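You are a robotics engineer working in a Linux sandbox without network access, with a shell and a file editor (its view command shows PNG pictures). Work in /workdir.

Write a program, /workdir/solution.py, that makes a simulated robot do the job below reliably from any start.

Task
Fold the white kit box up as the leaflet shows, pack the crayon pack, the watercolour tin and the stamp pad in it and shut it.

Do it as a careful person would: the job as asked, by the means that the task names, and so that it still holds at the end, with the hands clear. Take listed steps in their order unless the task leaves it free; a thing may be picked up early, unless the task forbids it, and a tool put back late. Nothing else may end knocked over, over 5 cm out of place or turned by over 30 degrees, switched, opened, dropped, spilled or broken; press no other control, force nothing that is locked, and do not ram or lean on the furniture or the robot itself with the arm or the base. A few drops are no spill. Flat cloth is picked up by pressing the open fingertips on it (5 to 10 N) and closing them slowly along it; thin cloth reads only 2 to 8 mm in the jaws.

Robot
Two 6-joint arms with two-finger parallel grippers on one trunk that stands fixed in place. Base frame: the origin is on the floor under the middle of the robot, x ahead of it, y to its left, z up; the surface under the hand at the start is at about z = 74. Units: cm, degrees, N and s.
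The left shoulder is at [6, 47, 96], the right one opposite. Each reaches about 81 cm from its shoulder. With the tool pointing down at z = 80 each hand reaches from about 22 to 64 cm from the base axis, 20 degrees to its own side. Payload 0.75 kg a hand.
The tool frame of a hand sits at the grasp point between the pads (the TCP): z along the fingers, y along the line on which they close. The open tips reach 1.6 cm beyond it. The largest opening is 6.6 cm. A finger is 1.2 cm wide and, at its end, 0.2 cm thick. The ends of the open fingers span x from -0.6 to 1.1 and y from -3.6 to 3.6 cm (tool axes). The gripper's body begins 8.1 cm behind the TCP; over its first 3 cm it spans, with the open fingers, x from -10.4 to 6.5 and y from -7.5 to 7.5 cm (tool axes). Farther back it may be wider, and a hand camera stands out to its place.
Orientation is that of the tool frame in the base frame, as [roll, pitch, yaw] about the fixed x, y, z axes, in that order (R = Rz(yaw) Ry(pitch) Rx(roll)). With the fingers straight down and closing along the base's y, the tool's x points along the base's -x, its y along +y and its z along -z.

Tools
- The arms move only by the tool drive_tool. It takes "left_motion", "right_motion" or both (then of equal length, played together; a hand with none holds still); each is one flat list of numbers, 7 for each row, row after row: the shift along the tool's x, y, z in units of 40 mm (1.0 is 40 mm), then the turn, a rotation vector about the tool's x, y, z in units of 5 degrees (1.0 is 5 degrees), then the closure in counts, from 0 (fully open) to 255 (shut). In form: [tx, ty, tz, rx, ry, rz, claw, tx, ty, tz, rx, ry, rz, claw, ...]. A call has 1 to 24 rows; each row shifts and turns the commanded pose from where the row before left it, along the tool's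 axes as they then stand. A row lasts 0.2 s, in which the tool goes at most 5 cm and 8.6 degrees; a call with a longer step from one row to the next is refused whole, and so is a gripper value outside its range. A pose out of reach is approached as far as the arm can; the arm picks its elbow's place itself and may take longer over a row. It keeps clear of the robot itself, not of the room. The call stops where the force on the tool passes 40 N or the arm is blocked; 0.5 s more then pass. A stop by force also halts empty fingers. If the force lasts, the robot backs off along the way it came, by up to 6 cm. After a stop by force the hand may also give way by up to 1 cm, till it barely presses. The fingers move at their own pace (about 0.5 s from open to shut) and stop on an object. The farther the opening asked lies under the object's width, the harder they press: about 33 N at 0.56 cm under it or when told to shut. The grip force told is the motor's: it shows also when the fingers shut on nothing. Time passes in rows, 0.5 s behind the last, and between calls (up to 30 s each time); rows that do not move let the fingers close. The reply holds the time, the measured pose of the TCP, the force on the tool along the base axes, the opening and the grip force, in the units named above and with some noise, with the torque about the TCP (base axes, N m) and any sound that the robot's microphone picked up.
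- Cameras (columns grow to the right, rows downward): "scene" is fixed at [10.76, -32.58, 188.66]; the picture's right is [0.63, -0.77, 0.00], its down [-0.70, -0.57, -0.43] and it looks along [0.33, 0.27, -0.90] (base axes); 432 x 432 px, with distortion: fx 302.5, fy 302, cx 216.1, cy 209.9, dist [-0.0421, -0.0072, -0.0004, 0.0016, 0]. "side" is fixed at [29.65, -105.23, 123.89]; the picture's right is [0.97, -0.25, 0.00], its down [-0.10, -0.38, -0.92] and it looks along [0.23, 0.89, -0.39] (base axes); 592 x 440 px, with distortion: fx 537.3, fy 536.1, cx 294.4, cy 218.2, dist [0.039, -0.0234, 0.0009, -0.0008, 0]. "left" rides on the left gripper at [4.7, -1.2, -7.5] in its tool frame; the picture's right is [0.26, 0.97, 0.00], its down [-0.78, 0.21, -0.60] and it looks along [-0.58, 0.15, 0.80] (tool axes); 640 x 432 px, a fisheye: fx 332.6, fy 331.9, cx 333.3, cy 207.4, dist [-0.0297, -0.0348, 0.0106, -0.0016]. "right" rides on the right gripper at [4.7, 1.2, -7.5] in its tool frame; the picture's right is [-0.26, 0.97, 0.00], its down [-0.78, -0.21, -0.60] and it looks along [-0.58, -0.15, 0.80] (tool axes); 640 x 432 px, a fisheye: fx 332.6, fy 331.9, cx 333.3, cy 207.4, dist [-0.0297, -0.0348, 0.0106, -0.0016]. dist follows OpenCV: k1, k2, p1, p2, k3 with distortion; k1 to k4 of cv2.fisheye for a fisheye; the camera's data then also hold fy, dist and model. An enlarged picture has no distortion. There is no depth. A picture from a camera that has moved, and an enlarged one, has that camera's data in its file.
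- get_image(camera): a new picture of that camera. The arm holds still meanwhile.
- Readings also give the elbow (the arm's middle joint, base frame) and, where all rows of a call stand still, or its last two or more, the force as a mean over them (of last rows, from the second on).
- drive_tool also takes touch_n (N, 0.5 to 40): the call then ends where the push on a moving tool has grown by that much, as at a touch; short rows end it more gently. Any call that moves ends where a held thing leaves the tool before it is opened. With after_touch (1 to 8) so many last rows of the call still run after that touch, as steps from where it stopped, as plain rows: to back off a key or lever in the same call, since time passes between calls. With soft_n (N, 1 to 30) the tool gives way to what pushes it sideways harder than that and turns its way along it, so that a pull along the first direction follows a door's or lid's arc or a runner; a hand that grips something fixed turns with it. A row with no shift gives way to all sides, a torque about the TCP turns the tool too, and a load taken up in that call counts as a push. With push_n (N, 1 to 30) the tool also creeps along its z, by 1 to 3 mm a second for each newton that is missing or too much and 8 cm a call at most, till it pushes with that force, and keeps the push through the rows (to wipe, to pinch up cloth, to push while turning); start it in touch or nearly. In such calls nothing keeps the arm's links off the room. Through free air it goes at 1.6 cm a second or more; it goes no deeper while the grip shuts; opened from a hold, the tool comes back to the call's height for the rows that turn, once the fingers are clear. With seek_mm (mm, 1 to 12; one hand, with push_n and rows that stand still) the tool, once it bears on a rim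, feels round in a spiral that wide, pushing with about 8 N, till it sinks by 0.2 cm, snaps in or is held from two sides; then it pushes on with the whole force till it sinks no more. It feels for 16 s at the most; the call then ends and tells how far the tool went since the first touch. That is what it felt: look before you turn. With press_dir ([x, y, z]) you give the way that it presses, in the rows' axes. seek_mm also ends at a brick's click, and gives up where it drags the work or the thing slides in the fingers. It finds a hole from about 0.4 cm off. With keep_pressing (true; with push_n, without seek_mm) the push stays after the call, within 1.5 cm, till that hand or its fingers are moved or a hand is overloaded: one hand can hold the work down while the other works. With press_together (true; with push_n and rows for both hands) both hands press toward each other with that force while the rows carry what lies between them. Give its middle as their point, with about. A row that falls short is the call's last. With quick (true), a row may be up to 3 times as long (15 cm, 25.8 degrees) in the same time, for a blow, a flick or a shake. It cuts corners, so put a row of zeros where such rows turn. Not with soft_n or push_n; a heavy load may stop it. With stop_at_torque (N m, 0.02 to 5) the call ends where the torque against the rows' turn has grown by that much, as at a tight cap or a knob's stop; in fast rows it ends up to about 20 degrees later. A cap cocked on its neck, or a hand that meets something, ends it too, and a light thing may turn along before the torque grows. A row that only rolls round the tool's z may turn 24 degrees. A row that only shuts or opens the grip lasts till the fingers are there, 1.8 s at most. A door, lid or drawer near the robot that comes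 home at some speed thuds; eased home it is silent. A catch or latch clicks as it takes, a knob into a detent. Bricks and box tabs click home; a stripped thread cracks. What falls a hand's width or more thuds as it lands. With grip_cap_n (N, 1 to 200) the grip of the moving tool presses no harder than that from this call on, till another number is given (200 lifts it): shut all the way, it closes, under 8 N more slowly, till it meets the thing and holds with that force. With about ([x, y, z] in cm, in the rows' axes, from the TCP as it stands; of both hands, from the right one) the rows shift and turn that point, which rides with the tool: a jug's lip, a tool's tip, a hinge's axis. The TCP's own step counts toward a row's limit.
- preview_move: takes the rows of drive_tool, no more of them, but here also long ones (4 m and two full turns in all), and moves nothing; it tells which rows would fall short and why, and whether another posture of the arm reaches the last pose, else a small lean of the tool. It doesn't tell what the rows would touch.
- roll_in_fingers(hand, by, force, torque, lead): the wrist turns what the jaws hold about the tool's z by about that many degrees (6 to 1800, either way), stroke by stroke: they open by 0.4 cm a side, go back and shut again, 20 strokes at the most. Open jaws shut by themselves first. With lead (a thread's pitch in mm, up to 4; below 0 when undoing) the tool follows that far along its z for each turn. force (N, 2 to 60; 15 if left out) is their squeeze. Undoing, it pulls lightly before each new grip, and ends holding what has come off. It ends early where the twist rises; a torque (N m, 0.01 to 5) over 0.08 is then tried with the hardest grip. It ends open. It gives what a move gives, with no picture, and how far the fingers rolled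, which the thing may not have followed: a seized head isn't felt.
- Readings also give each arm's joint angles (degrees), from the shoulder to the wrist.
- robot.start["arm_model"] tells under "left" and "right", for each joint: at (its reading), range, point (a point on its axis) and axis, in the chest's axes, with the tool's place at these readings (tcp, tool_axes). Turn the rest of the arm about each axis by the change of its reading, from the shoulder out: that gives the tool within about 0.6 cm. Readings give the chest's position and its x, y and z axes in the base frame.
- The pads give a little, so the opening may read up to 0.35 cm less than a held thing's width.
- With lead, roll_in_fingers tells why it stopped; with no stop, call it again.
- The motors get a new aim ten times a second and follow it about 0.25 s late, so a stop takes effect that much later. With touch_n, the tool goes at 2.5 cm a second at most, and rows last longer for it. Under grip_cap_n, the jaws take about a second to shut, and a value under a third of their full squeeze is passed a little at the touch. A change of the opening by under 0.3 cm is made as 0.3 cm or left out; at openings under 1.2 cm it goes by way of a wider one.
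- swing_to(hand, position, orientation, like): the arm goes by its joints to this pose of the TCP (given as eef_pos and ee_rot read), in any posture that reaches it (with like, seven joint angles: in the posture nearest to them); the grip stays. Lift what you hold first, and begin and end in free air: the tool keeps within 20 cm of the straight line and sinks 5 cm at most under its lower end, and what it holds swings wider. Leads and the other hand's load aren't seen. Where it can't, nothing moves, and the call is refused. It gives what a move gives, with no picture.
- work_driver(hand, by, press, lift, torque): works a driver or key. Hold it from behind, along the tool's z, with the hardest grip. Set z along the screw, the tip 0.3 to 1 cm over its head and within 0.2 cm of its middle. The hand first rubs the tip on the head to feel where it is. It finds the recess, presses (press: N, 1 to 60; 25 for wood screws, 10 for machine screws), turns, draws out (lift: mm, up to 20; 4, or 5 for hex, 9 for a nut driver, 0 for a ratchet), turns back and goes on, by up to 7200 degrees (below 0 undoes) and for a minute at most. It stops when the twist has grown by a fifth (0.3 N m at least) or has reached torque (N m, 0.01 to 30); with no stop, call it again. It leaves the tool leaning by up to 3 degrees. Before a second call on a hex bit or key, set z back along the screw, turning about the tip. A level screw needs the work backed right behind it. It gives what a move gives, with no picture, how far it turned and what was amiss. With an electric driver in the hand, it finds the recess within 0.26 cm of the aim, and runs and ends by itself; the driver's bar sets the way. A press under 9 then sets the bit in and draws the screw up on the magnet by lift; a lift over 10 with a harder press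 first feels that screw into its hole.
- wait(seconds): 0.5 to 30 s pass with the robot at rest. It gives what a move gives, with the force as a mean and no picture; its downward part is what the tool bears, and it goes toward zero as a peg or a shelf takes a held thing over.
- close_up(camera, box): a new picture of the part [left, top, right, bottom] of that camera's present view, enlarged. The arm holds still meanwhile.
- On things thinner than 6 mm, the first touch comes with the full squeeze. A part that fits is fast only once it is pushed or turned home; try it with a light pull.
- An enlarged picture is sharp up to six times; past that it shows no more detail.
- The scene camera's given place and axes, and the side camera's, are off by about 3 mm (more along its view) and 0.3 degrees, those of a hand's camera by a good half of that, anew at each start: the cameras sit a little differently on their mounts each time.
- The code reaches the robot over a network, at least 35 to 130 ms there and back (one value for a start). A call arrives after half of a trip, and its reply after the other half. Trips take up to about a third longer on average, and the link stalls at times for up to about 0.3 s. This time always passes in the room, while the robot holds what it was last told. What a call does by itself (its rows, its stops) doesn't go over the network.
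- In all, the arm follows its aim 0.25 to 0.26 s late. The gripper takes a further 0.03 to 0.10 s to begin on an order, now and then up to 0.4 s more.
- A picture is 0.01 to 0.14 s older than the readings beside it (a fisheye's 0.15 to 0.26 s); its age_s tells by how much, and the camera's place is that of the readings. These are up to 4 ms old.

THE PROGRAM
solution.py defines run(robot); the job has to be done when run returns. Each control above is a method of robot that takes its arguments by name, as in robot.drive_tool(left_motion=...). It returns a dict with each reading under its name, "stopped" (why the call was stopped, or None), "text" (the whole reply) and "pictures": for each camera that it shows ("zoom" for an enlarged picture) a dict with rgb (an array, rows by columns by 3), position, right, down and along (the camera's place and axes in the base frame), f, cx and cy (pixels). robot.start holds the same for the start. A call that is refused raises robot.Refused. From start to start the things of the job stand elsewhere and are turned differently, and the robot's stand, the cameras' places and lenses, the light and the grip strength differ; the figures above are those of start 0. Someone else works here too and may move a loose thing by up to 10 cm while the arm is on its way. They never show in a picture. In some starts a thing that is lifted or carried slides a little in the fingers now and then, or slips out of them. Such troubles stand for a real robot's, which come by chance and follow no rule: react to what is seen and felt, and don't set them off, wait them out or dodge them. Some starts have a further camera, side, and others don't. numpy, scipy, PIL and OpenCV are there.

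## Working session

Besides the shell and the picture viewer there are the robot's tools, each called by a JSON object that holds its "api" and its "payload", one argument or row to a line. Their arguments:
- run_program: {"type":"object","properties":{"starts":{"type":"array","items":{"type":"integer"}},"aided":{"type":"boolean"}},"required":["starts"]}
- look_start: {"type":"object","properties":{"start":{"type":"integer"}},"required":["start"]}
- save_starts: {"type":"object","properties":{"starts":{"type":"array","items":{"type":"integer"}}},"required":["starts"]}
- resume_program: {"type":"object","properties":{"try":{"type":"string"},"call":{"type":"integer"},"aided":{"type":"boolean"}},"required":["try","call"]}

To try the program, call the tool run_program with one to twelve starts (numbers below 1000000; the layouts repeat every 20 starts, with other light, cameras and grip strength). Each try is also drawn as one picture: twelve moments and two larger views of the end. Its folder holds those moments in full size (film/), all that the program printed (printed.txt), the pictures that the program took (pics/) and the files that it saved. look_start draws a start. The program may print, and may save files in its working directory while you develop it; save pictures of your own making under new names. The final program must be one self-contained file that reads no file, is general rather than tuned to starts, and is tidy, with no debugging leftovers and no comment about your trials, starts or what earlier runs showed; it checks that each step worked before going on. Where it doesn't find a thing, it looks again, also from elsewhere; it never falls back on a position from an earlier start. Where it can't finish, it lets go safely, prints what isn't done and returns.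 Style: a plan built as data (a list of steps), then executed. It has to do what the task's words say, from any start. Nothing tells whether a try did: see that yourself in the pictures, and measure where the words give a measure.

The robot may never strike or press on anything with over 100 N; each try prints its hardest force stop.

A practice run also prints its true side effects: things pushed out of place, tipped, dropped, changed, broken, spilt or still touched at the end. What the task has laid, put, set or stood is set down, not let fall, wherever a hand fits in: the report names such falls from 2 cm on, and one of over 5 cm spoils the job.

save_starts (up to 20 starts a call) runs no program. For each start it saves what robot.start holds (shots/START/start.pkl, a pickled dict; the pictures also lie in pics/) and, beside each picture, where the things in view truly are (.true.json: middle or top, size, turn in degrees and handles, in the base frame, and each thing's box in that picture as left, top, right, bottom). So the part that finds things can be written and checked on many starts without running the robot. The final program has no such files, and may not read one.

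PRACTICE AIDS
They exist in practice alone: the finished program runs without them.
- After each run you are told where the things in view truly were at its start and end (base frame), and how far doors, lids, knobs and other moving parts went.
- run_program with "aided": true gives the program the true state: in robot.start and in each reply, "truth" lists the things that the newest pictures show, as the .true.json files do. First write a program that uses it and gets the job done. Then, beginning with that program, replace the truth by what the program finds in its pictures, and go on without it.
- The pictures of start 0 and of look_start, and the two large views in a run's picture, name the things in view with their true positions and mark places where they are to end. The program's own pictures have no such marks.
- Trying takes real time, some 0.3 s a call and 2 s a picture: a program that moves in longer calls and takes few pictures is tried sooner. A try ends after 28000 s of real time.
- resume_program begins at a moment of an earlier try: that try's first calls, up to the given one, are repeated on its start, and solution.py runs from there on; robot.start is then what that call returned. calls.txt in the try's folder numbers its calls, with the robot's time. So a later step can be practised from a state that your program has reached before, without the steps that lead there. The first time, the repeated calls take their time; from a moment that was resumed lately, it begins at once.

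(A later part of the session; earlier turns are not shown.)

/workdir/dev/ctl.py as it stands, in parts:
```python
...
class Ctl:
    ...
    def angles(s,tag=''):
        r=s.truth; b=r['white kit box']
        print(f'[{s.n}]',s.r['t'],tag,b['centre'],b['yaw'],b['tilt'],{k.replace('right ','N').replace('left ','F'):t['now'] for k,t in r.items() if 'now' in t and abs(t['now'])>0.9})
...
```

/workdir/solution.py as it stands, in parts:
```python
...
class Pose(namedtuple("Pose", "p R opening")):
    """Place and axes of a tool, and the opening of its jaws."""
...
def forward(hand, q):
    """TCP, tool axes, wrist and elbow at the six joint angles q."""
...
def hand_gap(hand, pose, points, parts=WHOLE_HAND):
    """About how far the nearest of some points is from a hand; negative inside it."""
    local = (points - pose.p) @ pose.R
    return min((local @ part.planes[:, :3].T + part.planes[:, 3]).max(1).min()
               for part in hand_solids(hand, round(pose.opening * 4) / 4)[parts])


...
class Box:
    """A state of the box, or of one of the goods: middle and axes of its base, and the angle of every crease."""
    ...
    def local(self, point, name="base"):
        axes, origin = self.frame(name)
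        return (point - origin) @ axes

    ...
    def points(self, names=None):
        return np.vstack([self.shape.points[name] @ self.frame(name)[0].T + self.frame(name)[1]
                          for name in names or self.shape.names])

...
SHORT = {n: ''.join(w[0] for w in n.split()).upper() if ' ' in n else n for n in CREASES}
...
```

```bash
cd /workdir; awk '/^== roll/{p=1} /^== raise the lid/{p=0} p' runs/086_start6/out.txt | cut -c1-200
```

```text
== roll the inner wall over
[303] 430s approach: [37.8 -2.3 74.1] th 11 up [-0.  0.]  | R [ 0.1 -0.9  0.5] e[ 0.   0.1 -0. ] F[ 3  3 19] w0.0
[308] 434s push_inner_wall: [37.8 -2.3 74.1] th 11 up [-0. -0.] front=91 top=10 inner=68 NFE=94 FFE=95 | L [5.8 5.5 7.1] e[0.  0.1 0.2] F[-7  9  6] w0.0 | R [ 0.1 -0.9  0.5] e[-0.  0. -0.] F[ 3  3 18]
[314] 440s push_inner_wall: [37.8 -2.3 74.1] th 11 up [ 0. -0.] front=84 top=12 inner=94 near=81 NFE=88 FFE=88 | L [5.6 6.1 6.2] e[-0.3  0.3 -0.8] F[ 2 -3 15] w0.0 | R [ 0.1 -0.9  0.5] e[-0.  0. -0.] 
[320] 445s push_inner_wall: [37.8 -2.4 74.1] th 11 up [-0. -0.] inner=103 near=83 far=83 | L [5.5 5.9 5.8] e[-0.4 -0.  -0.4] F[ 1 -5 15] w0.0 | R [ 0.1 -0.9  0.5] e[-0.  0. -0.] F[ 3  3 18] w0.0 ## of
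[326] 450s push_inner_wall: [37.7 -2.3 74.2] th 11 up [-0. -0.] inner=112 | L [5.3 6.  5.4] e[-0.5 -0.2 -0.3] F[-1 -3 18] w0.0 | R [ 0.2 -0.9  0.5] e[-0.  0. -0.] F[ 3  3 19] w0.0 ## off [-0.1  0.2  0
[332] 455s push_inner_wall: [37.7 -2.3 74.1] th 11 up [-0. -0.]  | L [5.2 6.2 5.5] e[-0.6 -0.4  0. ] F[ 2 -7 20] w0.0 | R [ 0.2 -0.9  0.5] e[-0.   0.1 -0. ] F[ 6  4 17] w0.0 ## off [-0.1  0.2  0. ] 1d
[338] 460s push_inner_wall: [37.7 -2.3 74.1] th 12 up [ 0. -0.]  | L [5.3 6.3 5.5] e[-0.6 -0.5 -0. ] F[  3 -15   6] w0.0 | R [ 0.2 -0.9  0.5] e[-0.   0.1 -0. ] F[ 4  3 18] w0.0 ## off [-0.1  0.2  0. ]
[344] 465s push_inner_wall: [37.7 -2.3 74.1] th 12 up [-0. -0.]  | L [5.3 6.5 5.6] e[-0.6 -0.4  0. ] F[  2 -14   4] w0.0 | R [ 0.1 -0.9  0.5] e[-0.1  0.1 -0. ] F[ 4  3 18] w0.0 ## off [-0.   0.2  0. ]
[350] 470s push_inner_wall: [37.7 -2.3 74.2] th 12 up [-0. -0.]  | L [5.2 6.6 5.6] e[-0.7 -0.5  0. ] F[  4 -14   4] w0.0 | R [ 0.1 -0.9  0.5] e[-0.1  0.1 -0. ] F[ 4  4 18] w0.0 ## off [-0.   0.2 -0. ]
[356] 474s push_inner_wall: [37.7 -2.3 74.1] th 12 up [ 0. -0.]  | L [5.1 7.  5.7] e[-0.7 -0.4  0. ] F[  3 -12   5] w0.0 | R [ 0.1 -0.9  0.5] e[-0.1  0.1 -0. ] F[ 4  3 18] w0.0 ## off [-0.   0.2  0. ]
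[362] 480s push_inner_wall: [37.7 -2.3 74.1] th 12 up [ 0. -0.]  | L [5.2 7.  5.9] e[-0.7 -0.4  0. ] F[  5 -14   4] w0.0 | R [ 0.1 -1.   0.5] e[-0.1  0.1 -0. ] F[ 4  3 17] w0.0 ## off [-0.   0.2 -0. ]
[368] 484s push_inner_wall: [37.7 -2.3 74.1] th 12 up [-0.  0.]  | L [5.3 7.4 6. ] e[-0.5 -0.2  0.1] F[  3 -10   6] w0.0 | R [ 0.1 -0.9  0.5] e[-0.1  0.1 -0. ] F[ 4  2 18] w0.0 ## off [ 0.   0.2 -0. ]
[374] 489s push_inner_wall: [37.7 -2.3 74.1] th 12 up [ 0. -0.] front=80 inner=108 | L [5.3 7.5 6.1] e[-0.5 -0.   0.1] F[ 0 -4  7] w0.0 | R [ 0.1 -0.9  0.5] e[-0.1  0.1 -0. ] F[ 4  3 19] w0.0 ## off [
[380] 494s push_inner_wall: [37.7 -2.3 74.1] th 12 up [-0.  0.] front=76 inner=106 | L [5.3 7.1 6. ] e[-0.5 -0.  -0. ] F[-3  2  7] w0.0 | R [ 0.1 -1.   0.5] e[-0.1  0.1 -0. ] F[ 3  3 18] w0.0 ## off [
[386] 499s push_inner_wall: [37.7 -2.3 74.2] th 12 up [-0. -0.] inner=109 | L [5.3 6.6 5.7] e[-0.6 -0.4 -0.2] F[-3  0 15] w0.0 | R [ 0.1 -0.9  0.5] e[-0.1  0.1 -0. ] F[ 3  4 18] w0.0 ## off [ 0.   0.2
[392] 504s push_inner_wall: [37.7 -2.3 74.1] th 12 up [-0. -0.] inner=111 | L [5.2 6.3 5.5] e[-0.6 -0.4 -0.1] F[-3  0 16] w0.0 | R [ 0.1 -0.9  0.5] e[-0.1  0.1 -0. ] F[ 3  3 18] w0.0 ## off [ 0.   0.2
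[398] 509s push_inner_wall: [37.7 -2.3 74.1] th 12 up [-0. -0.]  | L [5.2 5.9 5.4] e[-0.6 -0.5 -0. ] F[-3 -2 15] w0.0 | R [ 0.1 -0.9  0.5] e[-0.1  0.1 -0. ] F[ 2  3 18] w0.0 ## off [0.  0.2 0. ] 1d NF
[404] 514s push_inner_wall: [37.6 -2.3 74.1] th 12 up [-0. -0.]  | L [5.3 5.7 5.1] e[-0.6 -0.5 -0.1] F[-3 -1 14] w0.0 | R [ 0.1 -0.9  0.5] e[-0.1  0.1 -0. ] F[ 3  4 18] w0.0 ## off [ 0.1  0.1 -0. ] 1d
[410] 519s push_inner_wall: [37.6 -2.3 74.1] th 12 up [-0. -0.] inner=115 | L [5.1 5.4 5. ] e[-0.7 -0.5 -0.2] F[-2 -2 14] w0.0 | R [ 0.1 -0.9  0.5] e[-0.1  0.1 -0. ] F[ 4  4 18] w0.0 ## off [ 0.1  0.1
[417] 535s approach: [37.7 -2.2 74.2] th 12 up [ 0. -0.] inner=117 | L [5.3 5.3 4.6] e[-0.6 -0.5 -0.4] F[-2 -1 15] w0.0 ## off [-0.   0.2 -0. ] 1d NFE-11
[424] 541s squeeze_home: [37.7 -2.2 74.2] th 12 up [ 0. -0.]  | L [5.2 5.3 4.6] e[-0.6 -0.5 -0.4] F[-1 -2 16] w0.0 | R [-5.1  7.4  4.4] e[ 0.3  0.  -0.1] F[-5 -7  2] w5.1 ## off [-0.   0.1 -0. ] 1d NF
[428] 544s squeeze_home: [37.7 -2.1 74.2] th 12 up [ 0. -0.]  | L [5.2 5.3 4.6] e[-0.6 -0.5 -0.4] F[-2 -3 14] w0.0 | R [-5.1  7.5  4.1] e[0.3 0.2 0.4] F[1 4 9] w4.49 ## off [-0.   0.1 -0. ] 1d NFE-11
[432] 547s squeeze_home: [37.6 -2.1 74.2] th 11 up [-0. -1.]  | L [5.3 5.2 4.6] e[-0.6 -0.5 -0.4] F[-1 -3 14] w0.0 | R [-5.1  7.2  4. ] e[0.3 0.2 0.5] F[1 1 9] w4.09 ## off [-0.   0.1 -0. ] 1d NFE-11
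[436] 550s squeeze_home: [37.6 -2.  74.3] th 11 up [-0. -1.] inner=122 | L [5.3 5.1 4.6] e[-0.6 -0.5 -0.4] F[ 0 -3 16] w0.0 | R [-5.1  6.9  3.6] e[0.4 0.  0.2] F[-2 -3  7] w3.8 ## off [-0.   0.1 -0.1]
[440] 553s squeeze_home: [37.6 -1.5 74.2] th 12 up [ 0. -0.] front=88 inner=129 back=16 | L [5.3 4.8 4.5] e[-0.6 -0.4 -0.5] F[-1 -3 14] w0.0 | R [-5.1  6.9  3.2] e[0.4 0.3 0.3] F[-5 -5  5] w3.25 ## of
  [441] TXT stopped in row 1 (right hand): the held thing left the tool; the commanded pose is now the measured one
[445] 557s squeeze_home: [37.8 -1.2 74.1] th 14 up [-0. -0.] inner=133 | L [5.2 4.4 4.4] e[-0.5 -0.3 -0.6] F[-3  2  8] w0.0 | R [-5.2  7.1  3. ] e[0.3 0.4 0.5] F[-4 -4  1] w2.78 ## off [-0.   0.1 -0. 
[449] 560s squeeze_home: [37.8 -1.1 74.2] th 14 up [-0. -0.]  | L [5.2 4.4 4.4] e[-0.5 -0.3 -0.6] F[-3  2  9] w0.0 | R [-5.2  7.1  3.1] e[0.3 0.5 0.7] F[-3 -4  0] w2.58 ## off [ 0.   0.1 -0. ] 1d NFE-
[453] 562s squeeze_home: [37.8 -1.1 74.1] th 14 up [-0. -0.]  | L [5.2 4.4 4.4] e[-0.5 -0.3 -0.6] F[-2  1  9] w0.0 | R [-5.2  7.2  3.1] e[0.3 0.5 0.6] F[2 2 2] w2.55 ## off [ 0.   0.1 -0. ] 1d NFE-11
[457] 565s squeeze_home: [37.8 -1.1 74.2] th 14 up [-0. -0.]  | L [5.2 4.4 4.4] e[-0.5 -0.3 -0.6] F[-2  0  8] w0.0 | R [-5.2  7.2  3.1] e[0.3 0.5 0.7] F[-2 -4  0] w2.55 ## off [ 0.  0. -0.] 1d NFE-11
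[461] 568s squeeze_home: [37.8 -1.1 74.1] th 14 up [-0. -0.]  | L [5.2 4.4 4.4] e[-0.5 -0.3 -0.6] F[-3  0  9] w0.0 | R [-5.2  7.2  3.1] e[0.3 0.5 0.7] F[1 0 0] w2.55 ## off [ 0.  0. -0.] 1d NFE-11
[465] 570s squeeze_home: [37.8 -1.1 74.1] th 14 up [-0. -0.]  | L [5.2 4.4 4.4] e[-0.5 -0.3 -0.6] F[-2  0 10] w0.0 | R [-5.2  7.2  3.1] e[0.3 0.5 0.6] F[1 1 0] w2.55 ## off [-0. -0. -0.] 1d lid-6 NFE-
[469] 573s squeeze_home: [37.8 -1.1 74.1] th 14 up [-0. -0.]  | L [5.2 4.4 4.4] e[-0.5 -0.3 -0.6] F[-3  1  8] w0.0 | R [-5.2  7.2  3.1] e[0.3 0.5 0.7] F[-1  0  2] w2.55 ## off [ 0. -0. -0.] 1d lid-6 N
[473] 575s squeeze_home: [37.8 -1.1 74.1] th 14 up [-0. -0.]  | L [5.2 4.4 4.4] e[-0.5 -0.3 -0.6] F[-2 -1  9] w0.0 | R [-5.2  7.2  3.1] e[0.3 0.5 0.7] F[-1  0  2] w2.55 ## off [ 0. -0. -0.] 1d lid-6 N
[477] 578s squeeze_home: [37.8 -1.1 74.1] th 14 up [-0. -0.]  | L [5.2 4.5 4.4] e[-0.5 -0.3 -0.6] F[-2  0  9] w0.0 | R [-5.2  7.2  3. ] e[0.3 0.6 0.7] F[1 0 2] w2.55 ## off [ 0. -0. -0.] 1d lid-6 NFE-
roll the inner wall over: the jaws do not get down over the inner wall
[492] 599s <lambda>: [37.9 -0.8 74.1] th 16 up [0. 0.] front=51 top=5 inner=81 back=21 near=80 NFE=87 NW=1 far=82 FFE=87
[497] 610s approach: [38.  -0.8 74.1] th 16 up [0. 0.] back=18 NW=-3
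[505] 618s approach: [38.1 -0.6 74.1] th 16 up [ 0. -0.]  | R [ 0.  -1.3  0.5] e[ 0.1 -0.2 -0. ] F[ 0  2 19] w0.0
[510] 622s push_inner_wall: [38.1 -0.6 74.1] th 16 up [-0.  0.] front=72 inner=96 | L [5.9 5.7 6.9] e[ 0.   0.1 -0.1] F[-5  7  4] w0.0 | R [-0.  -1.3  0.6] e[ 0.1 -0.2 -0. ] F[ 1  2 19] w0.0
[516] 627s push_inner_wall: [38.1 -0.6 74.1] th 15 up [-0.  0.] front=76 top=8 inner=114 near=90 far=90 FW=0 | L [5.2 5.5 5.5] e[-0.6  0.4 -1.6] F[ 1 -4 10] w0.0 | R [ 0.1 -1.3  0.5] e[ 0.1 -0.2 -0. ]
[522] 632s push_inner_wall: [38.1 -0.6 74.1] th 15 up [0. 0.]  | L [5.6 4.6 4.9] e[-0.2 -0.3 -0.4] F[-2  0 15] w0.0 | R [ 0.  -1.2  0.6] e[ 0.1 -0.2 -0. ] F[ 2  2 18] w0.0 ## off [ 0.1 -0.  -0. ] 1d i
[528] 637s push_inner_wall: [38.1 -0.6 74.1] th 16 up [0. 0.] front=81 inner=118 | L [5.4 4.2 4.5] e[-0.4 -0.4 -0.4] F[-1 -2 13] w0.0 | R [ 0.  -1.2  0.5] e[ 0.1 -0.1 -0. ] F[ 2  2 20] w0.0 ## off [ 0
[535] 653s approach: [38.1 -0.4 74.2] th 16 up [ 0. -0.] front=83 inner=120 | L [5.5 4.2 4. ] e[-0.4 -0.3 -0.8] F[ 0 -4 15] w0.0 ## off [ 0.1  0.  -0.1] 1d inner+7
[541] 658s squeeze_home: [38.1 -0.4 74.2] th 16 up [ 0. -0.]  | L [5.5 4.2 4. ] e[-0.4 -0.3 -0.8] F[ 0 -4 14] w0.0 | R [-5.5  7.5  4. ] e[-0.1  0.1 -0.2] F[1 2 5] w5.1
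[545] 660s squeeze_home: [37.9 -0.1 74.2] th 15 up [-0. -1.] inner=122 | L [5.5 3.9 3.9] e[-0.3 -0.2 -0.9] F[ 0 -2 14] w0.0 | R [-5.4  7.   3.8] e[-0.   0.3  0.4] F[-2 -2  9] w4.09 ## off [ 0.1  0.  -
[549] 663s squeeze_home: [38.1  0.2 74.2] th 17 up [ 0. -0.] front=87 inner=128 | L [5.4 3.6 3.9] e[-0.4 -0.2 -0.9] F[ 1 -2 14] w0.0 | R [-5.5  6.8  3. ] e[-0.1  0.1 -0.1] F[1 3 5] w3.68 ## off [ 0.1 
[553] 667s squeeze_home: [38.6  0.7 74.2] th 21 up [ 0. -0.] front=90 top=16 inner=137 | L [5.1 3.1 3.7] e[-0.4 -0.1 -1.1] F[ 0 -3 13] w0.0 | R [-5.5  7.2  2.7] e[0.1 0.2 0.3] F[ -9 -10   6] w2.44 ## 
[561] 673s squeeze_home: [38.3  0.1 74.1] th 17 up [-0. -0.] top=49 inner=126 | R [-5.5  7.7  2.3] e[0.2 0.6 0.5] F[-6 -8  7] w1.07
[571] 685s squeeze_home: [38.4 -0.1 74.2] th 17 up [ 0. -1.] top=68 inner=112 lid=-8 near=88 far=88 | L [5.6 5.8 5.9] e[ 0.3  0.1 -0.1] F[ 2 -4 20] w0.0 | R [-5.4  8.   1.9] e[ 0.1  0.5 -0.1] F[5 7 9]
[578] 694s squeeze_home: [38.4 -0.1 74.2] th 18 up [-0. -0.] top=71 inner=109 | L [5.5 5.8 5.9] e[ 0.2  0.  -0. ] F[ 2 -3 23] w0.0 | R [-5.6  8.   1.6] e[-0.1  0.3 -0.4] F[-8 -9  1] w0.84 ## off [ 0.1
  [581] TXT heard: click, click
[585] 702s squeeze_home: [38.4 -0.  74.3] th 19 up [-0. -1.] top=81 inner=100 | L [5.5 5.7 5.8] e[ 0.1  0.2 -0.1] F[ 0 -3 26] w0.0 | R [-5.5  8.   1.5] e[-0.1  0.4 -0.5] F[2 1 3] w0.84 ## off [ 0.1 -0
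[599] 725s carry_out: [38.4 -0.  74.1] th 18 up [0. 0.] top=79 back=22 lid=-2 NW=1 ## off [0.1 0.  0. ] 1d inner-12
== mark 8 call 599 t 725
```

```bash
cd /workdir; cat > dev/T.py <<'E'
"""compact table: python3 dev/T.py RUN_START STEP 'front,top,...' [every]"""
import sys,pickle,glob,importlib.util,numpy as np
spec=importlib.util.spec_from_file_location('sol','/workdir/solution.py'); S=importlib.util.module_from_spec(spec); spec.loader.exec_module(S)
np.set_printoptions(suppress=True,linewidth=200,precision=1)
LONG={v:k for k,v in S.SHORT.items()}
def load(name):
    r,s=name.split('_'); return pickle.load(open(glob.glob(f'/workdir/runs/{r}_start{s}')[0]+'/log.pkl','rb'))
def B(p): return p and S.Box(*p)
def tool(e,h): return S.Pose(*S.forward(h,e['joints'][h]+e['error'][h])[:2],e['readings'][h+'_width'])
if __name__=='__main__':
    names=sys.argv[3].split(','); lo,hi=(map(int,sys.argv[4].split('-')) if len(sys.argv)>4 else (0,9999))
    for name in sys.argv[1].split(','):
        print('##',name,' '.join(names)); last=None
        for e in load(name):
            if e['step']!=int(sys.argv[2]) or e['caller']=='find' or not lo<=e['n']<=hi: continue
            t,f=B(e['true']) or B(e['found']),B(e['found'])
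            s=' '.join(f"{t.angles[LONG[k]]:.0f}"+(f"({f.angles[LONG[k]]:.0f})" if abs(f.angles[LONG[k]]-t.angles[LONG[k]])>7 else '') for k in names)
            hs=''
            for h in S.HANDS:
                p=tool(e,h)
                if S.hand_gap(h,p,t.points())<1.5: hs+=f" {h[0].upper()}{' '.join(f'{x:.1f}' for x in t.local(p.tip))}"+(f" w{p.opening:.1f}" if p.opening>0.05 else '')
            tilt=np.degrees(np.arcsin(t.axes[2,:2]))
            line=f"{e['caller'][:4]} {s} |{hs}"+(f" up{np.round(tilt).astype(int)}" if abs(tilt).max()>2 else '')
            if line!=last: print(e['n'],line)
            last=line
E
python3 dev/T.py 086_0,086_7 7 front,top,inner,near,far,NFE,FFE
```

```text
## 086_0 front top inner near far NFE FFE
302 appr 41 3 46 77 80 87 86 | R-0.5 -0.8 0.2
307 push 88 8 72 77 80 90 89 | L5.6 5.4 7.1 R-0.5 -0.8 0.2
313 push 86 10 88 79 80 90 89 | L5.5 5.9 6.5 R-0.5 -0.8 0.2
319 push 85 10 95 81 81 88 88 | L5.5 6.0 6.0 R-0.5 -0.7 0.2
325 push 86 10 102 82 82 89 89 | L5.5 5.9 6.0 R-0.5 -0.7 0.2
331 push 87 10 109(97) 84 84 89 89 | L5.3 6.1 5.8 R-0.5 -0.7 0.2
337 push 87 11 114(101) 85(78) 85 89 89 | L5.1 6.0 5.7 R-0.5 -0.7 0.2
343 push 87 11 114(104) 86(78) 86 89 89 | L5.2 6.2 5.7 R-0.5 -0.7 0.2
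349 push 86 11 114(104) 86(78) 86 89 89 | L5.2 6.1 5.8 R-0.5 -0.7 0.2
355 push 80 10 107 86(78) 86 88 88 | L5.2 7.0 5.9 R-0.6 -0.7 0.2
361 push 78 10 106(98) 86(78) 86 88 88 | L5.2 6.5 6.1 R-0.6 -0.7 0.2
367 push 78 10 110(100) 88(78) 88 88 88 | L5.1 5.9 5.9 R-0.5 -0.7 0.2
373 push 80 10 114(105) 90(78) 90 89 89 | L5.1 5.7 5.3 R-0.5 -0.7 0.2
379 push 81 10 116(109) 90(78) 90 89 89 | L5.1 5.6 5.2 R-0.5 -0.7 0.2
385 push 83 10 118(111) 90(78) 90 89 89 | L5.1 5.4 5.1 R-0.5 -0.7 0.2
392 appr 83 10 118(111) 90 90 89 89 | L5.2 5.4 4.8
399 sque 83 10 118(109) 90 90 89 89 | L5.2 5.3 4.8 R-5.7 7.4 3.9 w5.1
403 sque 84 10 121 90 90 89 89 | L5.2 5.2 4.7 R-5.7 7.2 3.6 w3.9
407 sque 86 9 125 90 90 89 89 | L5.3 5.1 4.6 R-5.8 7.0 3.3 w3.4 up[ 0 -2]
412 sque 87 9 128 89 89 89 89 | L5.2 4.7 4.6 R-5.8 7.0 3.2 w3.1
416 sque 88 9 132 89 89 90 90 | L5.1 4.7 4.6 R-5.8 7.2 3.2 w2.7
420 sque 88 9 130 89 89 90 90 | L5.1 4.7 4.6 R-5.7 7.1 3.2 w3.0
424 sque 88 9 132 89 89 90 90 | L5.1 4.6 4.6 R-5.7 7.2 3.2 w2.7
428 sque 88 9 131 89 89 90 90 | L5.1 4.5 4.5 R-5.7 7.1 3.2 w2.8
432 sque 88 9 131 89 89 90 90 | L5.0 4.5 4.5 R-5.7 7.1 3.2 w2.8
440 sque 88 9 131 89 89 90 90 | L5.0 4.5 4.5 R-5.7 7.1 3.3 w2.8
467 <lam 50 4 77 82 81 87 86 |
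472 appr 50 4 77 82 81 87 86 |
479 take 50 4 77 82 81 87 86 | L-10.2 0.2 3.0 w0.2
489 brin 50 4 76 82 81 87 86 |
494 appr 50 4 76 82 81 87 86 |
502 appr 50 4 76 82 81 87 86 | R-0.8 -0.6 0.2
507 push 73 5 95 82 81 87 86 | L5.6 5.7 6.8 R-0.8 -0.6 0.2
513 push 80 6 104 85 85 95(87) 94(87) | L5.4 5.3 5.8 R-0.8 -0.6 0.1
519 push 79 7 116 90 90 89 89 | L5.1 4.8 4.9 R-0.8 -0.6 0.1
526 appr 82 7 119 90 90 89 89 | L5.2 2.5 3.3
533 sque 82 7 119 90 90 89 89 | L5.3 2.5 3.2 R-6.0 7.5 4.1 w5.0
537 sque 83 8 121 90 90 89 89 | L5.3 2.4 3.2 R-5.9 7.3 3.7 w4.1
541 sque 85 8 124 90 90 89 89 | L5.3 2.2 3.3 R-5.9 7.1 3.4 w3.6
545 sque 89 9 132 88 88 90 90 | L5.1 1.9 3.3 R-5.9 7.3 3.1 w2.3
550 sque 90 9 133 88 88 90 90 | L5.1 1.8 3.3 R-5.8 7.1 2.9 w2.7
554 sque 90 10 133 88 88 90 90 | L5.2 1.7 3.3 R-5.8 7.2 3.2 w2.4
558 sque 88 8 125 87 87 89 89 | L5.0 1.8 3.3 R-5.8 7.2 3.8 w2.8
562 sque 84 7 114 86 86 89 89 | L5.0 1.8 3.3 R-5.8 7.1 4.4 w3.8
566 sque 84 7 114 86 86 89 89 | L5.0 1.8 3.3 R-5.8 7.4 5.0 w4.5
570 sque 84 7 114 86 86 89 89 | L5.0 1.8 3.3 R-5.8 7.7 5.8 w5.1
574 sque 84 7 114 86 86 89 89 | L5.0 1.8 3.3 R-5.9 7.7 6.4 w5.1
578 sque 84 7 114 86 86 89 89 | L5.0 1.8 3.3 R-5.9 7.6 7.2 w5.1
582 sque 84 7 114 86 86 89 89 | L5.0 1.8 3.3
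601 <lam 51 4 78 82 81 86 86 |
606 appr 51 4 78 82 81 86 86 |
613 take 51 4 78 82 81 86 86 | L-10.3 0.4 2.9 w0.2
623 brin 51 4 78 82 81 86 86 |
628 appr 51 4 78 82 81 86 86 |
636 appr 51 4 78 82 81 86 86 | R-0.8 -0.6 0.1
641 push 74 5 94(83) 82 81 86 86 | L5.7 5.4 6.8 R-0.8 -0.6 0.1
647 push 83 6 103 84 85 96(86) 99(86) | L5.3 5.1 5.8 R-0.8 -0.6 0.1
653 push 82 8 119 90 90 89 89 | L4.9 4.8 4.7 R-0.8 -0.6 0.1
660 appr 83 8 120 90 90 89 89 | L5.0 4.7 4.4
667 sque 83 8 120 90 90 89 89 | L5.0 4.7 4.4 R-5.9 7.5 3.8 w5.0
671 sque 84 8 122 90 90 89 89 | L5.0 4.5 4.3 R-5.8 7.2 3.5 w3.8
675 sque 86 7 127 90 90 89 89 | L5.1 4.4 4.3 R-5.9 7.1 3.3 w3.4 up[ 0 -2]
680 sque 88 9 130 89 89 90 90 | L5.0 4.1 4.4 R-5.8 7.1 3.1 w2.9
684 sque 89 9 133 89 89 90 90 | L5.0 4.1 4.4 R-5.8 7.2 3.1 w2.6
692 sque 89 9 133 89 89 90 90 | L5.0 4.0 4.4 R-5.8 7.2 3.1 w2.6
696 sque 89 9 133 89 89 90 90 | L5.0 4.0 4.4 R-5.9 7.2 3.1 w2.6
735 <lam 51 4(20) 78(64) 82 81 87 86 |
## 086_7 front top inner near far NFE FFE
318 appr 42 3 48 81 76 87 87 | R-0.7 -0.6 0.3
323 push 79 8 77 81 76 87 87 | L5.8 5.5 7.4 R-0.7 -0.7 0.3
329 push 80 9 88 81 78 88 87 | L5.8 5.2 6.7 R-0.7 -0.6 0.3
335 push 87 10 95 81 82 89 96(87) | L5.7 4.8 5.8 R-0.7 -0.6 0.3
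341 push 88 10 110 83 86 89 93 | L5.6 5.3 5.6 R-0.7 -0.6 0.3
347 push 89 12(4) 113 84 84 89 89 | L5.5 5.4 5.7 R-0.7 -0.6 0.3
353 push 88 12(4) 112 84 84 89 89 | L5.5 5.6 5.7 R-0.7 -0.6 0.3
359 push 87 11(4) 111 85 85 89 89 | L5.4 6.1 5.9 R-0.7 -0.6 0.3
365 push 84 11 106 85 85 89 89 | L5.4 6.6 6.3 R-0.7 -0.6 0.3
371 push 82 11 106 85 85 88 88 | L5.3 6.6 6.5 R-0.7 -0.6 0.3
377 push 81 10 105 85 85 88 88 | L5.4 6.7 6.1 R-0.7 -0.6 0.3
383 push 78 10 104 85 85 88 88 | L5.4 6.8 6.2 R-0.7 -0.6 0.3
389 push 76 10 104 86 86 88 88 | L5.3 6.2 6.2 R-0.7 -0.6 0.3
395 push 78 10 108 87 87 88 88 | L5.4 5.5 5.9 R-0.7 -0.6 0.3
401 push 79 10 113 89 89 89 89 | L5.4 5.3 5.5 R-0.7 -0.6 0.3
407 push 80 10 115 90 90 89 89 | L5.4 5.2 5.2 R-0.7 -0.6 0.3
413 push 82 10 117 90 90 89 89 | L5.4 5.1 5.2 R-0.7 -0.6 0.3
419 push 82 10 118 90 90 89 89 | L5.3 5.1 5.2 R-0.7 -0.6 0.3
425 push 82 10 118 90 90 89 89 | L5.3 5.0 5.2 R-0.7 -0.6 0.3
431 push 83 10 118 90 90 89 89 | L5.3 5.1 5.1 R-0.7 -0.6 0.3
455 <lam 51 4 71(112) 81 80 87 87 |
460 appr 51 4 71(112) 81 80 87 87 |
466 take 51 4 71(112) 81 80 87 87 | L-10.3 -0.2 3.4 w0.2
476 brin 50 4 70(112) 81 79 87 87 |
481 appr 50 4 70(61) 81 80 87 87 |
489 appr 50 4 70(61) 81 80 87 87 | R-0.8 -0.6 0.3
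494 push 75 6 91(83) 81 80 87 87 | L5.7 5.2 7.0 R-0.8 -0.6 0.3
500 push 82 7 101 83 84 92 94(87) | L5.3 5.1 6.1 R-0.8 -0.6 0.3
506 push 84 10 120 90 90 89 89 | L5.1 5.1 5.0 R-0.8 -0.6 0.3
513 appr 84 10 119 90 90 89 89 | L5.1 5.0 4.7
520 sque 84 10 119 90 90 89 89 | L5.1 5.1 4.7 R-5.9 7.5 3.9 w5.1
524 sque 86 9 122 89 89 89 89 | L4.9 3.6 4.0 R-5.7 6.6 3.4 w4.0
529 sque 88 9 131 89 89 90 90 | L4.7 3.4 4.0 R-5.7 6.9 3.2 w3.0
533 sque 88 9 131 89 89 90 90 | L4.7 3.3 4.0 R-5.7 7.0 3.4 w2.8
537 sque 88 9 128 88 88 90 90 | L4.7 3.3 4.0 R-5.7 6.8 3.4 w3.2
541 sque 89 9 129 88 88 90 90 | L4.6 3.3 4.0 R-5.7 6.9 3.4 w3.1
549 sque 88 9 127 88 88 89 89 | L4.6 3.3 3.9 R-5.7 6.8 3.4 w3.2
557 sque 88 9 127 88 88 90 89 | L4.6 3.3 3.9 R-5.7 6.8 3.4 w3.2
561 sque 88 9 127 88 88 90 90 | L4.6 3.3 3.9 R-5.7 6.8 3.4 w3.2
569 sque 88 9 127 88 88 89 89 | L4.7 3.4 4.0 R-5.7 6.9 3.5 w3.2
573 sque 87 8 123 87 87 89 89 | L4.7 3.4 3.9 R-5.7 6.8 3.8 w3.4
588 <lam 51 4 77(70) 81 80 87 87 |
593 appr 51 4 77(70) 81 80 87 87 |
600 take 51 4 77(70) 80 80 87 87 | L-10.4 0.2 3.1 w0.2
610 brin 51 4 77(70) 80 79 87 87 |
615 appr 51 4 77(70) 80 80 87 87 |
623 appr 50 4 77(70) 80 80 87 87 | R-0.7 -0.7 0.3
628 push 73 5 94(85) 80 80 87 87 | L5.7 5.3 6.9 R-0.7 -0.7 0.3
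634 push 83 6 100 83 83 98(87) 96(85) | L5.4 5.0 6.1 R-0.7 -0.7 0.3
640 push 81 8 117 90 90 89 89 | L4.9 4.8 5.2 R-0.7 -0.7 0.3
647 appr 81 8 117 90 90 89 89 | L5.0 2.7 3.7
654 sque 82 8 119 90 90 89 89 | L5.0 2.7 3.5 R-5.7 7.5 4.0 w5.2
658 sque 85 9 123 89 89 89 89 | L4.9 2.5 3.5 R-5.6 6.5 3.1 w4.1
663 sque 90 10 136 89 89 90 90 | L5.0 2.2 3.4 R-5.6 6.8 2.5 w2.8
667 sque 90 15 137 89 89 90 90 | L5.1 2.0 3.4 R-5.6 7.0 2.6 w2.3
671 sque 90 14 137 89 89 90 90 | L5.3 2.2 3.5 R-5.6 7.0 2.6 w2.3
676 sque 90 11 138 89 89 90 90 | L5.2 2.0 3.5 R-5.6 7.0 2.8 w2.4
680 sque 89 9 132 89 89 90 90 | L5.1 1.9 3.4 R-5.6 6.8 3.1 w2.9
684 sque 86 7 121 88 88 89 89 | L5.2 2.0 3.5 R-5.6 6.8 4.0 w3.6
688 sque 83 6 114 87 87 89 89 | L5.2 2.0 3.7 R-5.7 7.1 4.9 w4.5
692 sque 83 6 114 87 87 89 89 | L5.2 2.0 3.7 R-5.6 7.3 5.9 w5.1
696 sque 83 6 114 87 87 89 89 | L5.2 2.0 3.7 R-5.6 7.2 6.6 w5.1
700 sque 83 6 114 87 87 89 89 | L5.2 2.0 3.7 R-5.7 7.1 7.3 w5.1
704 sque 83 6 114 87 87 89 89 | L5.2 2.0 3.7
723 <lam 52 4 82(114) 81 80 87 87 |
```

```bash
cd /workdir; python3 dev/T.py 086_1,086_2,086_3,086_4,086_5 7 front,top,inner,near,far,NFE,FFE | awk '/^##/{print;n=0;next} /<lam/{n++} n>=1' | grep -v -e ' appr .*|$' -e brin -e take | sed 's/ R-0\.[0-9] .*//; s/ R0\.[0-9] .*//' | awk '{k=$2$3$5; if(k!=p)print; p=k}'
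```

```text
## 086_1 front top inner near far NFE FFE
491 <lam 51 4 80 81 81 87(39) 87 |
526 appr 50 4 80 79 81 87 87 |
531 push 69 5 97 79 81 87 87 | L6.6 5.1 7.0
537 push 68 5 102 82 82 87 86 | L6.6 4.8 6.7
543 push 76 6 114 90(76) 90 91 90 | L6.1 4.2 5.2
549 push 78 6 116 91(76) 90 91 90 | L6.0 3.7 4.7
556 appr 83 7 122 91 91 89 89 | L6.1 3.6 3.8
563 sque 84 7 122 91 91 89 89 | L6.1 3.5 3.8 R-4.5 6.9 3.9 w4.8
567 sque 85 8 124 91 91 89 89 | L6.1 3.3 3.8 R-4.5 6.3 3.5 w3.9
571 sque 88 9 132 90 90 90 90 | L5.9 2.9 3.7 R-4.6 6.4 3.0 w3.4
575 sque 90 15(4) 137 90 90 90 90 | L5.8 2.3 3.6 R-4.7 6.6 2.4 w2.6
583 sque 91 56(45) 123(130) 90 90 90 90 | R-4.6 7.3 2.2 w0.9
593 sque 90 67(45) 113(130) 88 88 90 90 | L6.2 5.2 6.0 R-4.7 7.4 1.8 w0.8
600 sque 90 71(45) 109(130) 88 88 90 90 | L6.1 5.2 6.0 R-4.7 7.4 1.6 w0.8
614 sque 90 81(45) 100(130) 89 89 90 90 | L6.1 5.2 5.9 R-4.8 7.4 1.5 w0.8
628 carr 90 80 100(91) 89 89 90 90 |
## 086_2 front top inner near far NFE FFE
446 <lam 51 6 71 80 81 87 87 |
480 appr 51 6 71 81 81 87 87 |
485 push 75 8 89 81 81 87 87 | L5.5 6.0 6.9
491 push 82 9 98 83 83 94 94 | L5.1 5.8 5.9
497 push 82 12(4) 116 90(81) 90 89 89 | L4.9 5.5 4.9
504 appr 83 12(4) 117 90 90 89 89 | L4.9 5.5 4.4
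511 sque 83 12(4) 117(126) 90 90 89 89 | L4.9 5.5 4.4 R-6.0 7.8 3.6 w5.1
515 sque 86 10 126 90 90 89 89 | L4.8 5.0 4.3 R-6.0 7.1 3.1 w3.5
520 sque 88 12(4) 130(139) 89 89 90 90 | L4.6 4.5 4.1 R-5.9 7.4 3.3 w2.7
524 sque 88 12(4) 126(137) 88 88 89 89 | L4.7 4.5 4.1 R-6.0 7.3 3.3 w3.0
528 sque 88 12(4) 126(136) 88 88 89 89 | L4.7 4.5 4.1 R-5.9 7.3 3.3 w3.0
544 sque 88 12(4) 125(136) 88 88 89 89 | L4.7 4.5 4.1 R-5.9 7.3 3.4 w3.0
548 sque 88 12(4) 125(135) 88 88 89 89 | L4.7 4.5 4.1 R-6.0 7.3 3.4 w3.0
556 sque 87 11 120(134) 87 87 89 89(81) | L4.7 4.6 4.1 R-5.9 7.3 3.9 w3.2
560 sque 85 10 115(122) 87 87 89 89(81) | L4.7 4.4 4.1 R-5.9 7.2 4.2 w3.9
564 sque 84 10 114(124) 87 87 89 89(81) | L4.7 4.1 4.1 R-5.7 7.3 4.8 w4.3
579 <lam 51 6 76 80 81 85 86 |
614 appr 51 6 76 80 81 85 86 |
619 push 74 8 91 80 81 86 86 | L5.6 6.0 6.8
625 push 82 8 99 84 84 96(88) 96(86) | L5.2 5.6 6.0
631 push 80 10 114(122) 90(81) 90 89 89 | L5.1 5.4 5.0
638 appr 80 10 115(122) 90 90 89 89 | L5.1 3.1 3.5
644 sque 81 10 116 90 90 89 89 | L5.1 3.1 3.4 R-6.0 7.9 4.0 w5.1
648 sque 82 10 118(126) 90 90 89 89 | L5.0 2.8 3.2 R-6.0 7.4 3.8 w4.2
652 sque 87 11(4) 122 88 88 89 89 | L5.0 2.8 3.1 R-5.9 7.0 3.1 w3.8
656 sque 90 14(4) 133 88 88 90 90 | L4.8 2.8 3.1 R-5.9 7.2 2.3 w2.9
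667 sque 91 56(45) 123(131) 89 89 90 90 | R-5.9 7.9 2.3 w0.8
678 sque 90 60(45) 119(131) 88 88 90 90 | L4.3 6.3 5.9 R-6.0 8.1 2.4 w0.8
685 sque 90 71(45) 109(127) 88 88 90 90 | L4.3 6.2 5.8 R-6.0 8.1 2.4 w0.8
692 sque 90 77(45) 103(127) 89 89 90 90 | L4.3 6.2 5.7 R-6.1 8.1 2.4 w0.8
699 sque 90 81(45) 100(127) 89 89 90 90 | L4.3 6.2 5.7 R-6.1 8.1 2.5 w0.8
713 carr 90 79(87) 100 89 89 90 90 |
## 086_3 front top inner near far NFE FFE
460 <lam 51 4 80 81 81 86 87 |
494 appr 51 4 80 81 81 86 87 |
499 push 70 6 96 81 81 86 87 | L5.3 5.1 6.8
505 push 74 8 112 90(79) 90 89 89 | L4.7 5.0 5.4
511 push 75 8 113 90(79) 90 89 89 | L4.8 4.3 4.8
518 appr 79 8 116 90 90 89 89 | L4.9 2.5 3.7
525 sque 80 8 117 90 90 89 89 | L4.9 2.4 3.5 R-5.9 7.1 3.7 w5.1
529 sque 83 3 124 90 90 89 89 | L4.8 2.2 3.2 R-6.0 6.8 3.6 w3.9
533 sque 83 4 123 90 90 89 89 | L4.8 2.2 3.1 R-5.9 6.8 3.5 w3.8
537 sque 84 4 124 90 90 89 89 | L4.8 2.1 3.1 R-5.9 6.8 3.5 w3.6
545 sque 85 6 124 90 90 89 89 | L4.8 2.1 3.0 R-5.9 6.8 3.3 w3.5
549 sque 86 6 127 90 90 89 89 | L4.8 2.0 3.1 R-5.9 6.9 3.3 w3.3
553 sque 86 6 128 90 90 89 89 | L4.8 1.9 3.1 R-5.9 6.9 3.2 w3.2
557 sque 88 7 130 90 90 90 90 | L4.7 1.8 3.1 R-5.9 6.9 3.0 w2.9
562 sque 90 11 132 87 87 90 90 | L4.7 1.7 3.2 R-5.9 6.8 2.7 w2.5
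566 sque 90 14(7) 131(141) 87 87 90 90 | L4.8 1.7 3.2 R-5.9 6.9 2.8 w2.3
570 sque 90 11 130(139) 86 86 90 90 | L4.8 1.8 3.2 R-5.9 6.8 2.9 w2.6
578 sque 90 13 130(137) 86 87 90 90 | L4.8 1.9 3.2 R-5.9 6.9 2.9 w2.5
593 <lam 52(94) 4 81(137) 81 81 86 87 |
628 appr 52 4 80 81 81 86 87 |
633 push 70 5 96 81 81 86 87 | L5.2 5.2 6.8
639 push 77 7 114 90(79) 90 89 89 | L4.4 5.2 5.2
645 push 78 7 115 90(79) 90 89 89 | L4.7 4.3 4.9
652 appr 81 7 118 90 90 89 89 | L4.7 2.4 3.5
659 sque 82 7 118 90 90 89 89 | L4.8 2.4 3.3 R-6.0 7.3 3.7 w5.1
663 sque 83 6 122 90 90 89 89 | L4.8 2.1 3.2 R-6.0 6.8 3.4 w3.8
667 sque 85 5 126(136) 90 90 89 89 | L4.8 2.0 3.1 R-6.0 6.8 3.3 w3.5
671 sque 86 5 128 90 90 89 89 | L4.8 1.9 3.1 R-6.0 6.9 3.2 w3.2
675 sque 87 7 129 90 90 89 89 | L4.8 1.8 3.0 R-6.0 6.9 3.1 w3.1
679 sque 88 7 131(140) 90 90 90 90 | L4.8 1.8 3.0 R-6.0 6.9 3.1 w2.9 up[ 0 -2]
683 sque 88 8 131(141) 90 90 90 90 | L4.8 1.7 2.9 R-6.0 6.9 3.0 w2.9 up[ 0 -2]
687 sque 90 11(2) 135 88 88 90 90 | L4.6 1.6 3.2 R-6.1 6.8 2.3 w2.6
696 sque 91 48 126 89 89 90 90 | R-6.1 7.4 2.3 w1.0
708 sque 90 59(45) 121(129) 88 88 90 90 | L4.3 5.6 5.9 R-6.1 7.6 2.6 w0.8
715 sque 90 63(45) 117(129) 88 88 90 90 | L4.3 5.6 5.9 R-6.1 7.6 2.7 w0.8
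722 sque 90 71(45) 109(129) 88 88 90 90 | L4.3 5.6 5.8 R-6.0 7.6 2.6 w0.8
729 sque 90 75(45) 105(129) 89 89 90 90 | L4.3 5.5 5.8 R-6.1 7.6 2.6 w0.8
736 sque 90 80(45) 100(129) 89 89 90 90 | L4.3 5.6 5.7 R-6.2 7.7 2.5 w0.8
750 carr 90 79 100 89 89 90 90 |
## 086_4 front top inner near far NFE FFE
522 <lam 52 8 80 80 81 87 86 |
557 appr 51 8 80 80 81 87 86(94) |
562 push 68 9 95 80 81 87 86(94) | L5.6 5.3 6.8
568 push 68 9 100 83 83 87 86(94) | L5.6 4.9 6.4
574 push 75 11 110 90(81) 90 89 89 | L5.0 4.2 5.2
580 push 77 11 112 90(80) 90 89 89 | L5.2 3.8 4.8
587 appr 82 10 117 90 90 89 89 | L5.2 2.6 3.3
594 sque 82 10 117 90 90 89 89 | L5.2 2.6 3.3 R-6.0 7.3 3.9 w5.0
598 sque 84 11 119 90 90 89 89 | L5.3 2.5 3.3 R-6.0 6.7 3.6 w3.9
602 sque 86 9 125 90 90 89 89 | L5.3 2.4 3.2 R-5.9 6.7 3.4 w3.6
607 sque 88 13 127 89 89 89 89 | L5.2 2.2 3.3 R-5.7 6.7 3.0 w3.1
611 sque 89 14 128 88 88 90 90 | L5.3 2.1 3.3 R-5.7 7.0 3.4 w2.7
615 sque 89 12 113 84 84 89 89 | L5.3 2.1 3.3 R-5.7 6.6 4.2 w3.2
619 sque 89 12 111 83 83 89 89 | L5.3 2.1 3.3 R-5.6 6.8 5.1 w4.4
662 <lam 52 8 80 81 81 87 86(94) |
697 appr 51 8 80 81 81 87 86(93) |
702 push 68 9 95 81 81 87 86(93) | L5.6 5.3 6.8
708 push 67 9 100 83 83 87 85(93) | L5.6 4.9 6.5
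714 push 72 11 109 90(81) 90 89 89 | L5.1 4.0 5.3
720 push 75 11 110 90(82) 90 90 89 | L5.2 3.7 5.2
726 push 77 11 112 91(81) 90 90 90 | L5.1 3.4 4.6
733 appr 83 11 118 91 91 89 89 | L5.0 3.3 3.7
740 sque 83 11 118 91 91 89 89 | L5.0 3.3 3.7 R-6.1 7.1 3.8 w5.1
744 sque 85 9 123 90 90 89 89 | L5.0 2.7 3.4 R-6.0 6.6 3.4 w3.8
748 sque 88 14 129 90 90 90 90 | L4.8 2.3 3.4 R-5.8 6.7 2.7 w3.1
756 sque 91 56(45) 123 90 90 90 90 | R-5.5 7.5 2.5 w0.9
766 sque 90 70(45) 110(125) 88 88 90 90 | L4.9 5.4 5.9 R-5.8 7.6 1.9 w0.8
773 sque 90 81(45) 100(125) 89 89 90 90 | L4.9 5.4 5.8 R-5.8 7.6 1.7 w0.8
787 carr 90 79 100(109) 89 89 90 90(97) |
## 086_5 front top inner near far NFE FFE
451 <lam 49 5 69(120) 80 80 86 87 |
464 appr 49 5 71(64) 80 81 86 87 | L5.2 9.9 7.8
468 appr 49 5 69 80 81 86 87 |
473 push 77 7(0) 89(97) 80 81 87 87 | L5.6 5.5 6.8
479 push 86 8(0) 100(108) 84 81 98(90) 89 | L5.2 5.1 5.9
485 push 88 10(0) 114 84 84 89 89 | L5.2 5.5 5.4
497 push 87 11(0) 113 85 85 89 89 | L5.1 5.9 5.4
503 push 86 11(0) 113 86 86 89 89 | L4.9 6.2 5.8
509 push 86 11(0) 113(121) 86 86 89 89 | L4.8 6.3 5.9
515 push 85 11(0) 112(120) 86 86 89 89 | L4.9 6.5 6.1
521 push 81 11(0) 107(116) 86 86 88 88 | L5.1 6.9 6.2
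527 push 78 11(0) 106 87 87 88 88 | L5.2 6.9 6.3
533 push 76 11(0) 105 86 86 88 88 | L5.3 6.7 6.1
539 push 77 11(0) 108 88 88 88 88 | L5.3 6.1 5.8
545 push 78 11(0) 113 90 90 89 89 | L5.1 5.6 5.6
551 push 79 11(0) 113 90 90 89 89 | L5.2 5.6 5.3
557 push 80 11(0) 114 90 90 89 89 | L5.2 5.4 5.4
563 push 81 11(0) 116(123) 90 90 89 89 | L5.2 5.4 5.1
569 push 82 11(0) 117 90 90 89 89 | L5.1 5.3 5.2
576 appr 83 11(0) 117 90 90 89 89 | L5.1 5.3 4.9
583 sque 83 11(0) 117 90 90 89 89 | L5.1 5.4 4.9 R-5.6 7.3 3.8 w5.1
587 sque 84 12(0) 120(133) 90 90 89 89 | L5.2 5.2 4.8 R-5.6 6.8 3.5 w3.8
591 sque 86 9(0) 126(138) 90 90 89 89 | L5.2 5.0 4.8 R-5.5 6.9 3.3 w3.5 up[ 0 -3]
596 sque 88 10(0) 128(140) 89 89 89 89 | L5.0 4.5 4.7 R-5.5 7.2 3.6 w3.0
600 sque 86 10(0) 121(131) 88 88 89 89 | L5.0 4.6 4.6 R-5.6 6.9 3.7 w3.5
604 sque 85 10(0) 118(130) 88 88 89 89 | L5.1 4.6 4.6 R-5.7 7.0 4.0 w3.5
608 sque 85 10(0) 117(130) 88 88 89 89 | L5.1 4.5 4.5 R-5.4 7.4 5.0 w4.1
612 sque 85 10(0) 117 88 88 89 89 | L5.1 4.5 4.5 R-5.5 7.5 5.7 w5.1
651 <lam 50 5(-7) 77(88) 79 81 86 87 |
686 appr 50 5(-7) 76(88) 80 81 86 87 |
691 push 72 7(-7) 95(109) 80 81 86 87 | L5.8 5.7 6.5
697 push 71 7(-7) 100(115) 82 82 86 87 | L5.8 5.3 6.4
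703 push 78 8(-7) 114(134) 90 90 89 89 | L5.2 5.0 5.1
709 push 80 8(-7) 116(135) 90 90 89 89 | L5.1 4.2 4.9
716 appr 81 9(-7) 117(135) 90 90 89 89 | L5.2 2.4 3.4
723 sque 82 9(-7) 117(131) 90 90 89 89 | L5.2 2.4 3.4 R-5.5 7.5 3.9 w5.1
727 sque 83 8(-7) 120(135) 90 90 89 89 | L5.4 2.3 3.4 R-5.6 6.9 3.7 w4.0
731 sque 84 8(-7) 122(137) 90 90 89 89 | L5.3 2.2 3.4 R-5.6 6.8 3.6 w3.8
735 sque 85 6(-7) 126(139) 90 90 89 89 | L5.3 2.1 3.3 R-5.6 6.8 3.4 w3.6
739 sque 88 9(-7) 129(146) 90 90 90 90 | L5.3 1.9 3.1 R-5.5 6.9 3.1 w3.2 up[ 0 -3]
743 sque 89 11(-7) 133(149) 90 90 90 90 | L5.2 1.8 3.2 R-5.5 7.0 3.0 w2.8
747 sque 90 12(-7) 136(151) 89 90 90 90 | L5.1 1.6 3.4 R-5.6 7.0 2.3 w2.8
755 sque 91 50 126(133) 90 90 90 90 | R-5.6 7.6 2.2 w1.1
765 sque 90 67(45) 113(133) 88 88 90 90 | L4.7 5.5 5.9 R-5.6 7.8 1.8 w0.8
772 sque 90 71(45) 109(133) 88 88 90 90 | L4.6 5.6 5.8 R-5.6 7.8 1.7 w0.8
779 sque 90 81(45) 100(129) 89 89 90 90 | L4.6 5.5 5.8 R-5.6 7.8 1.6 w0.8
793 carr 90 80 100(91) 89 89 90 90 |
```

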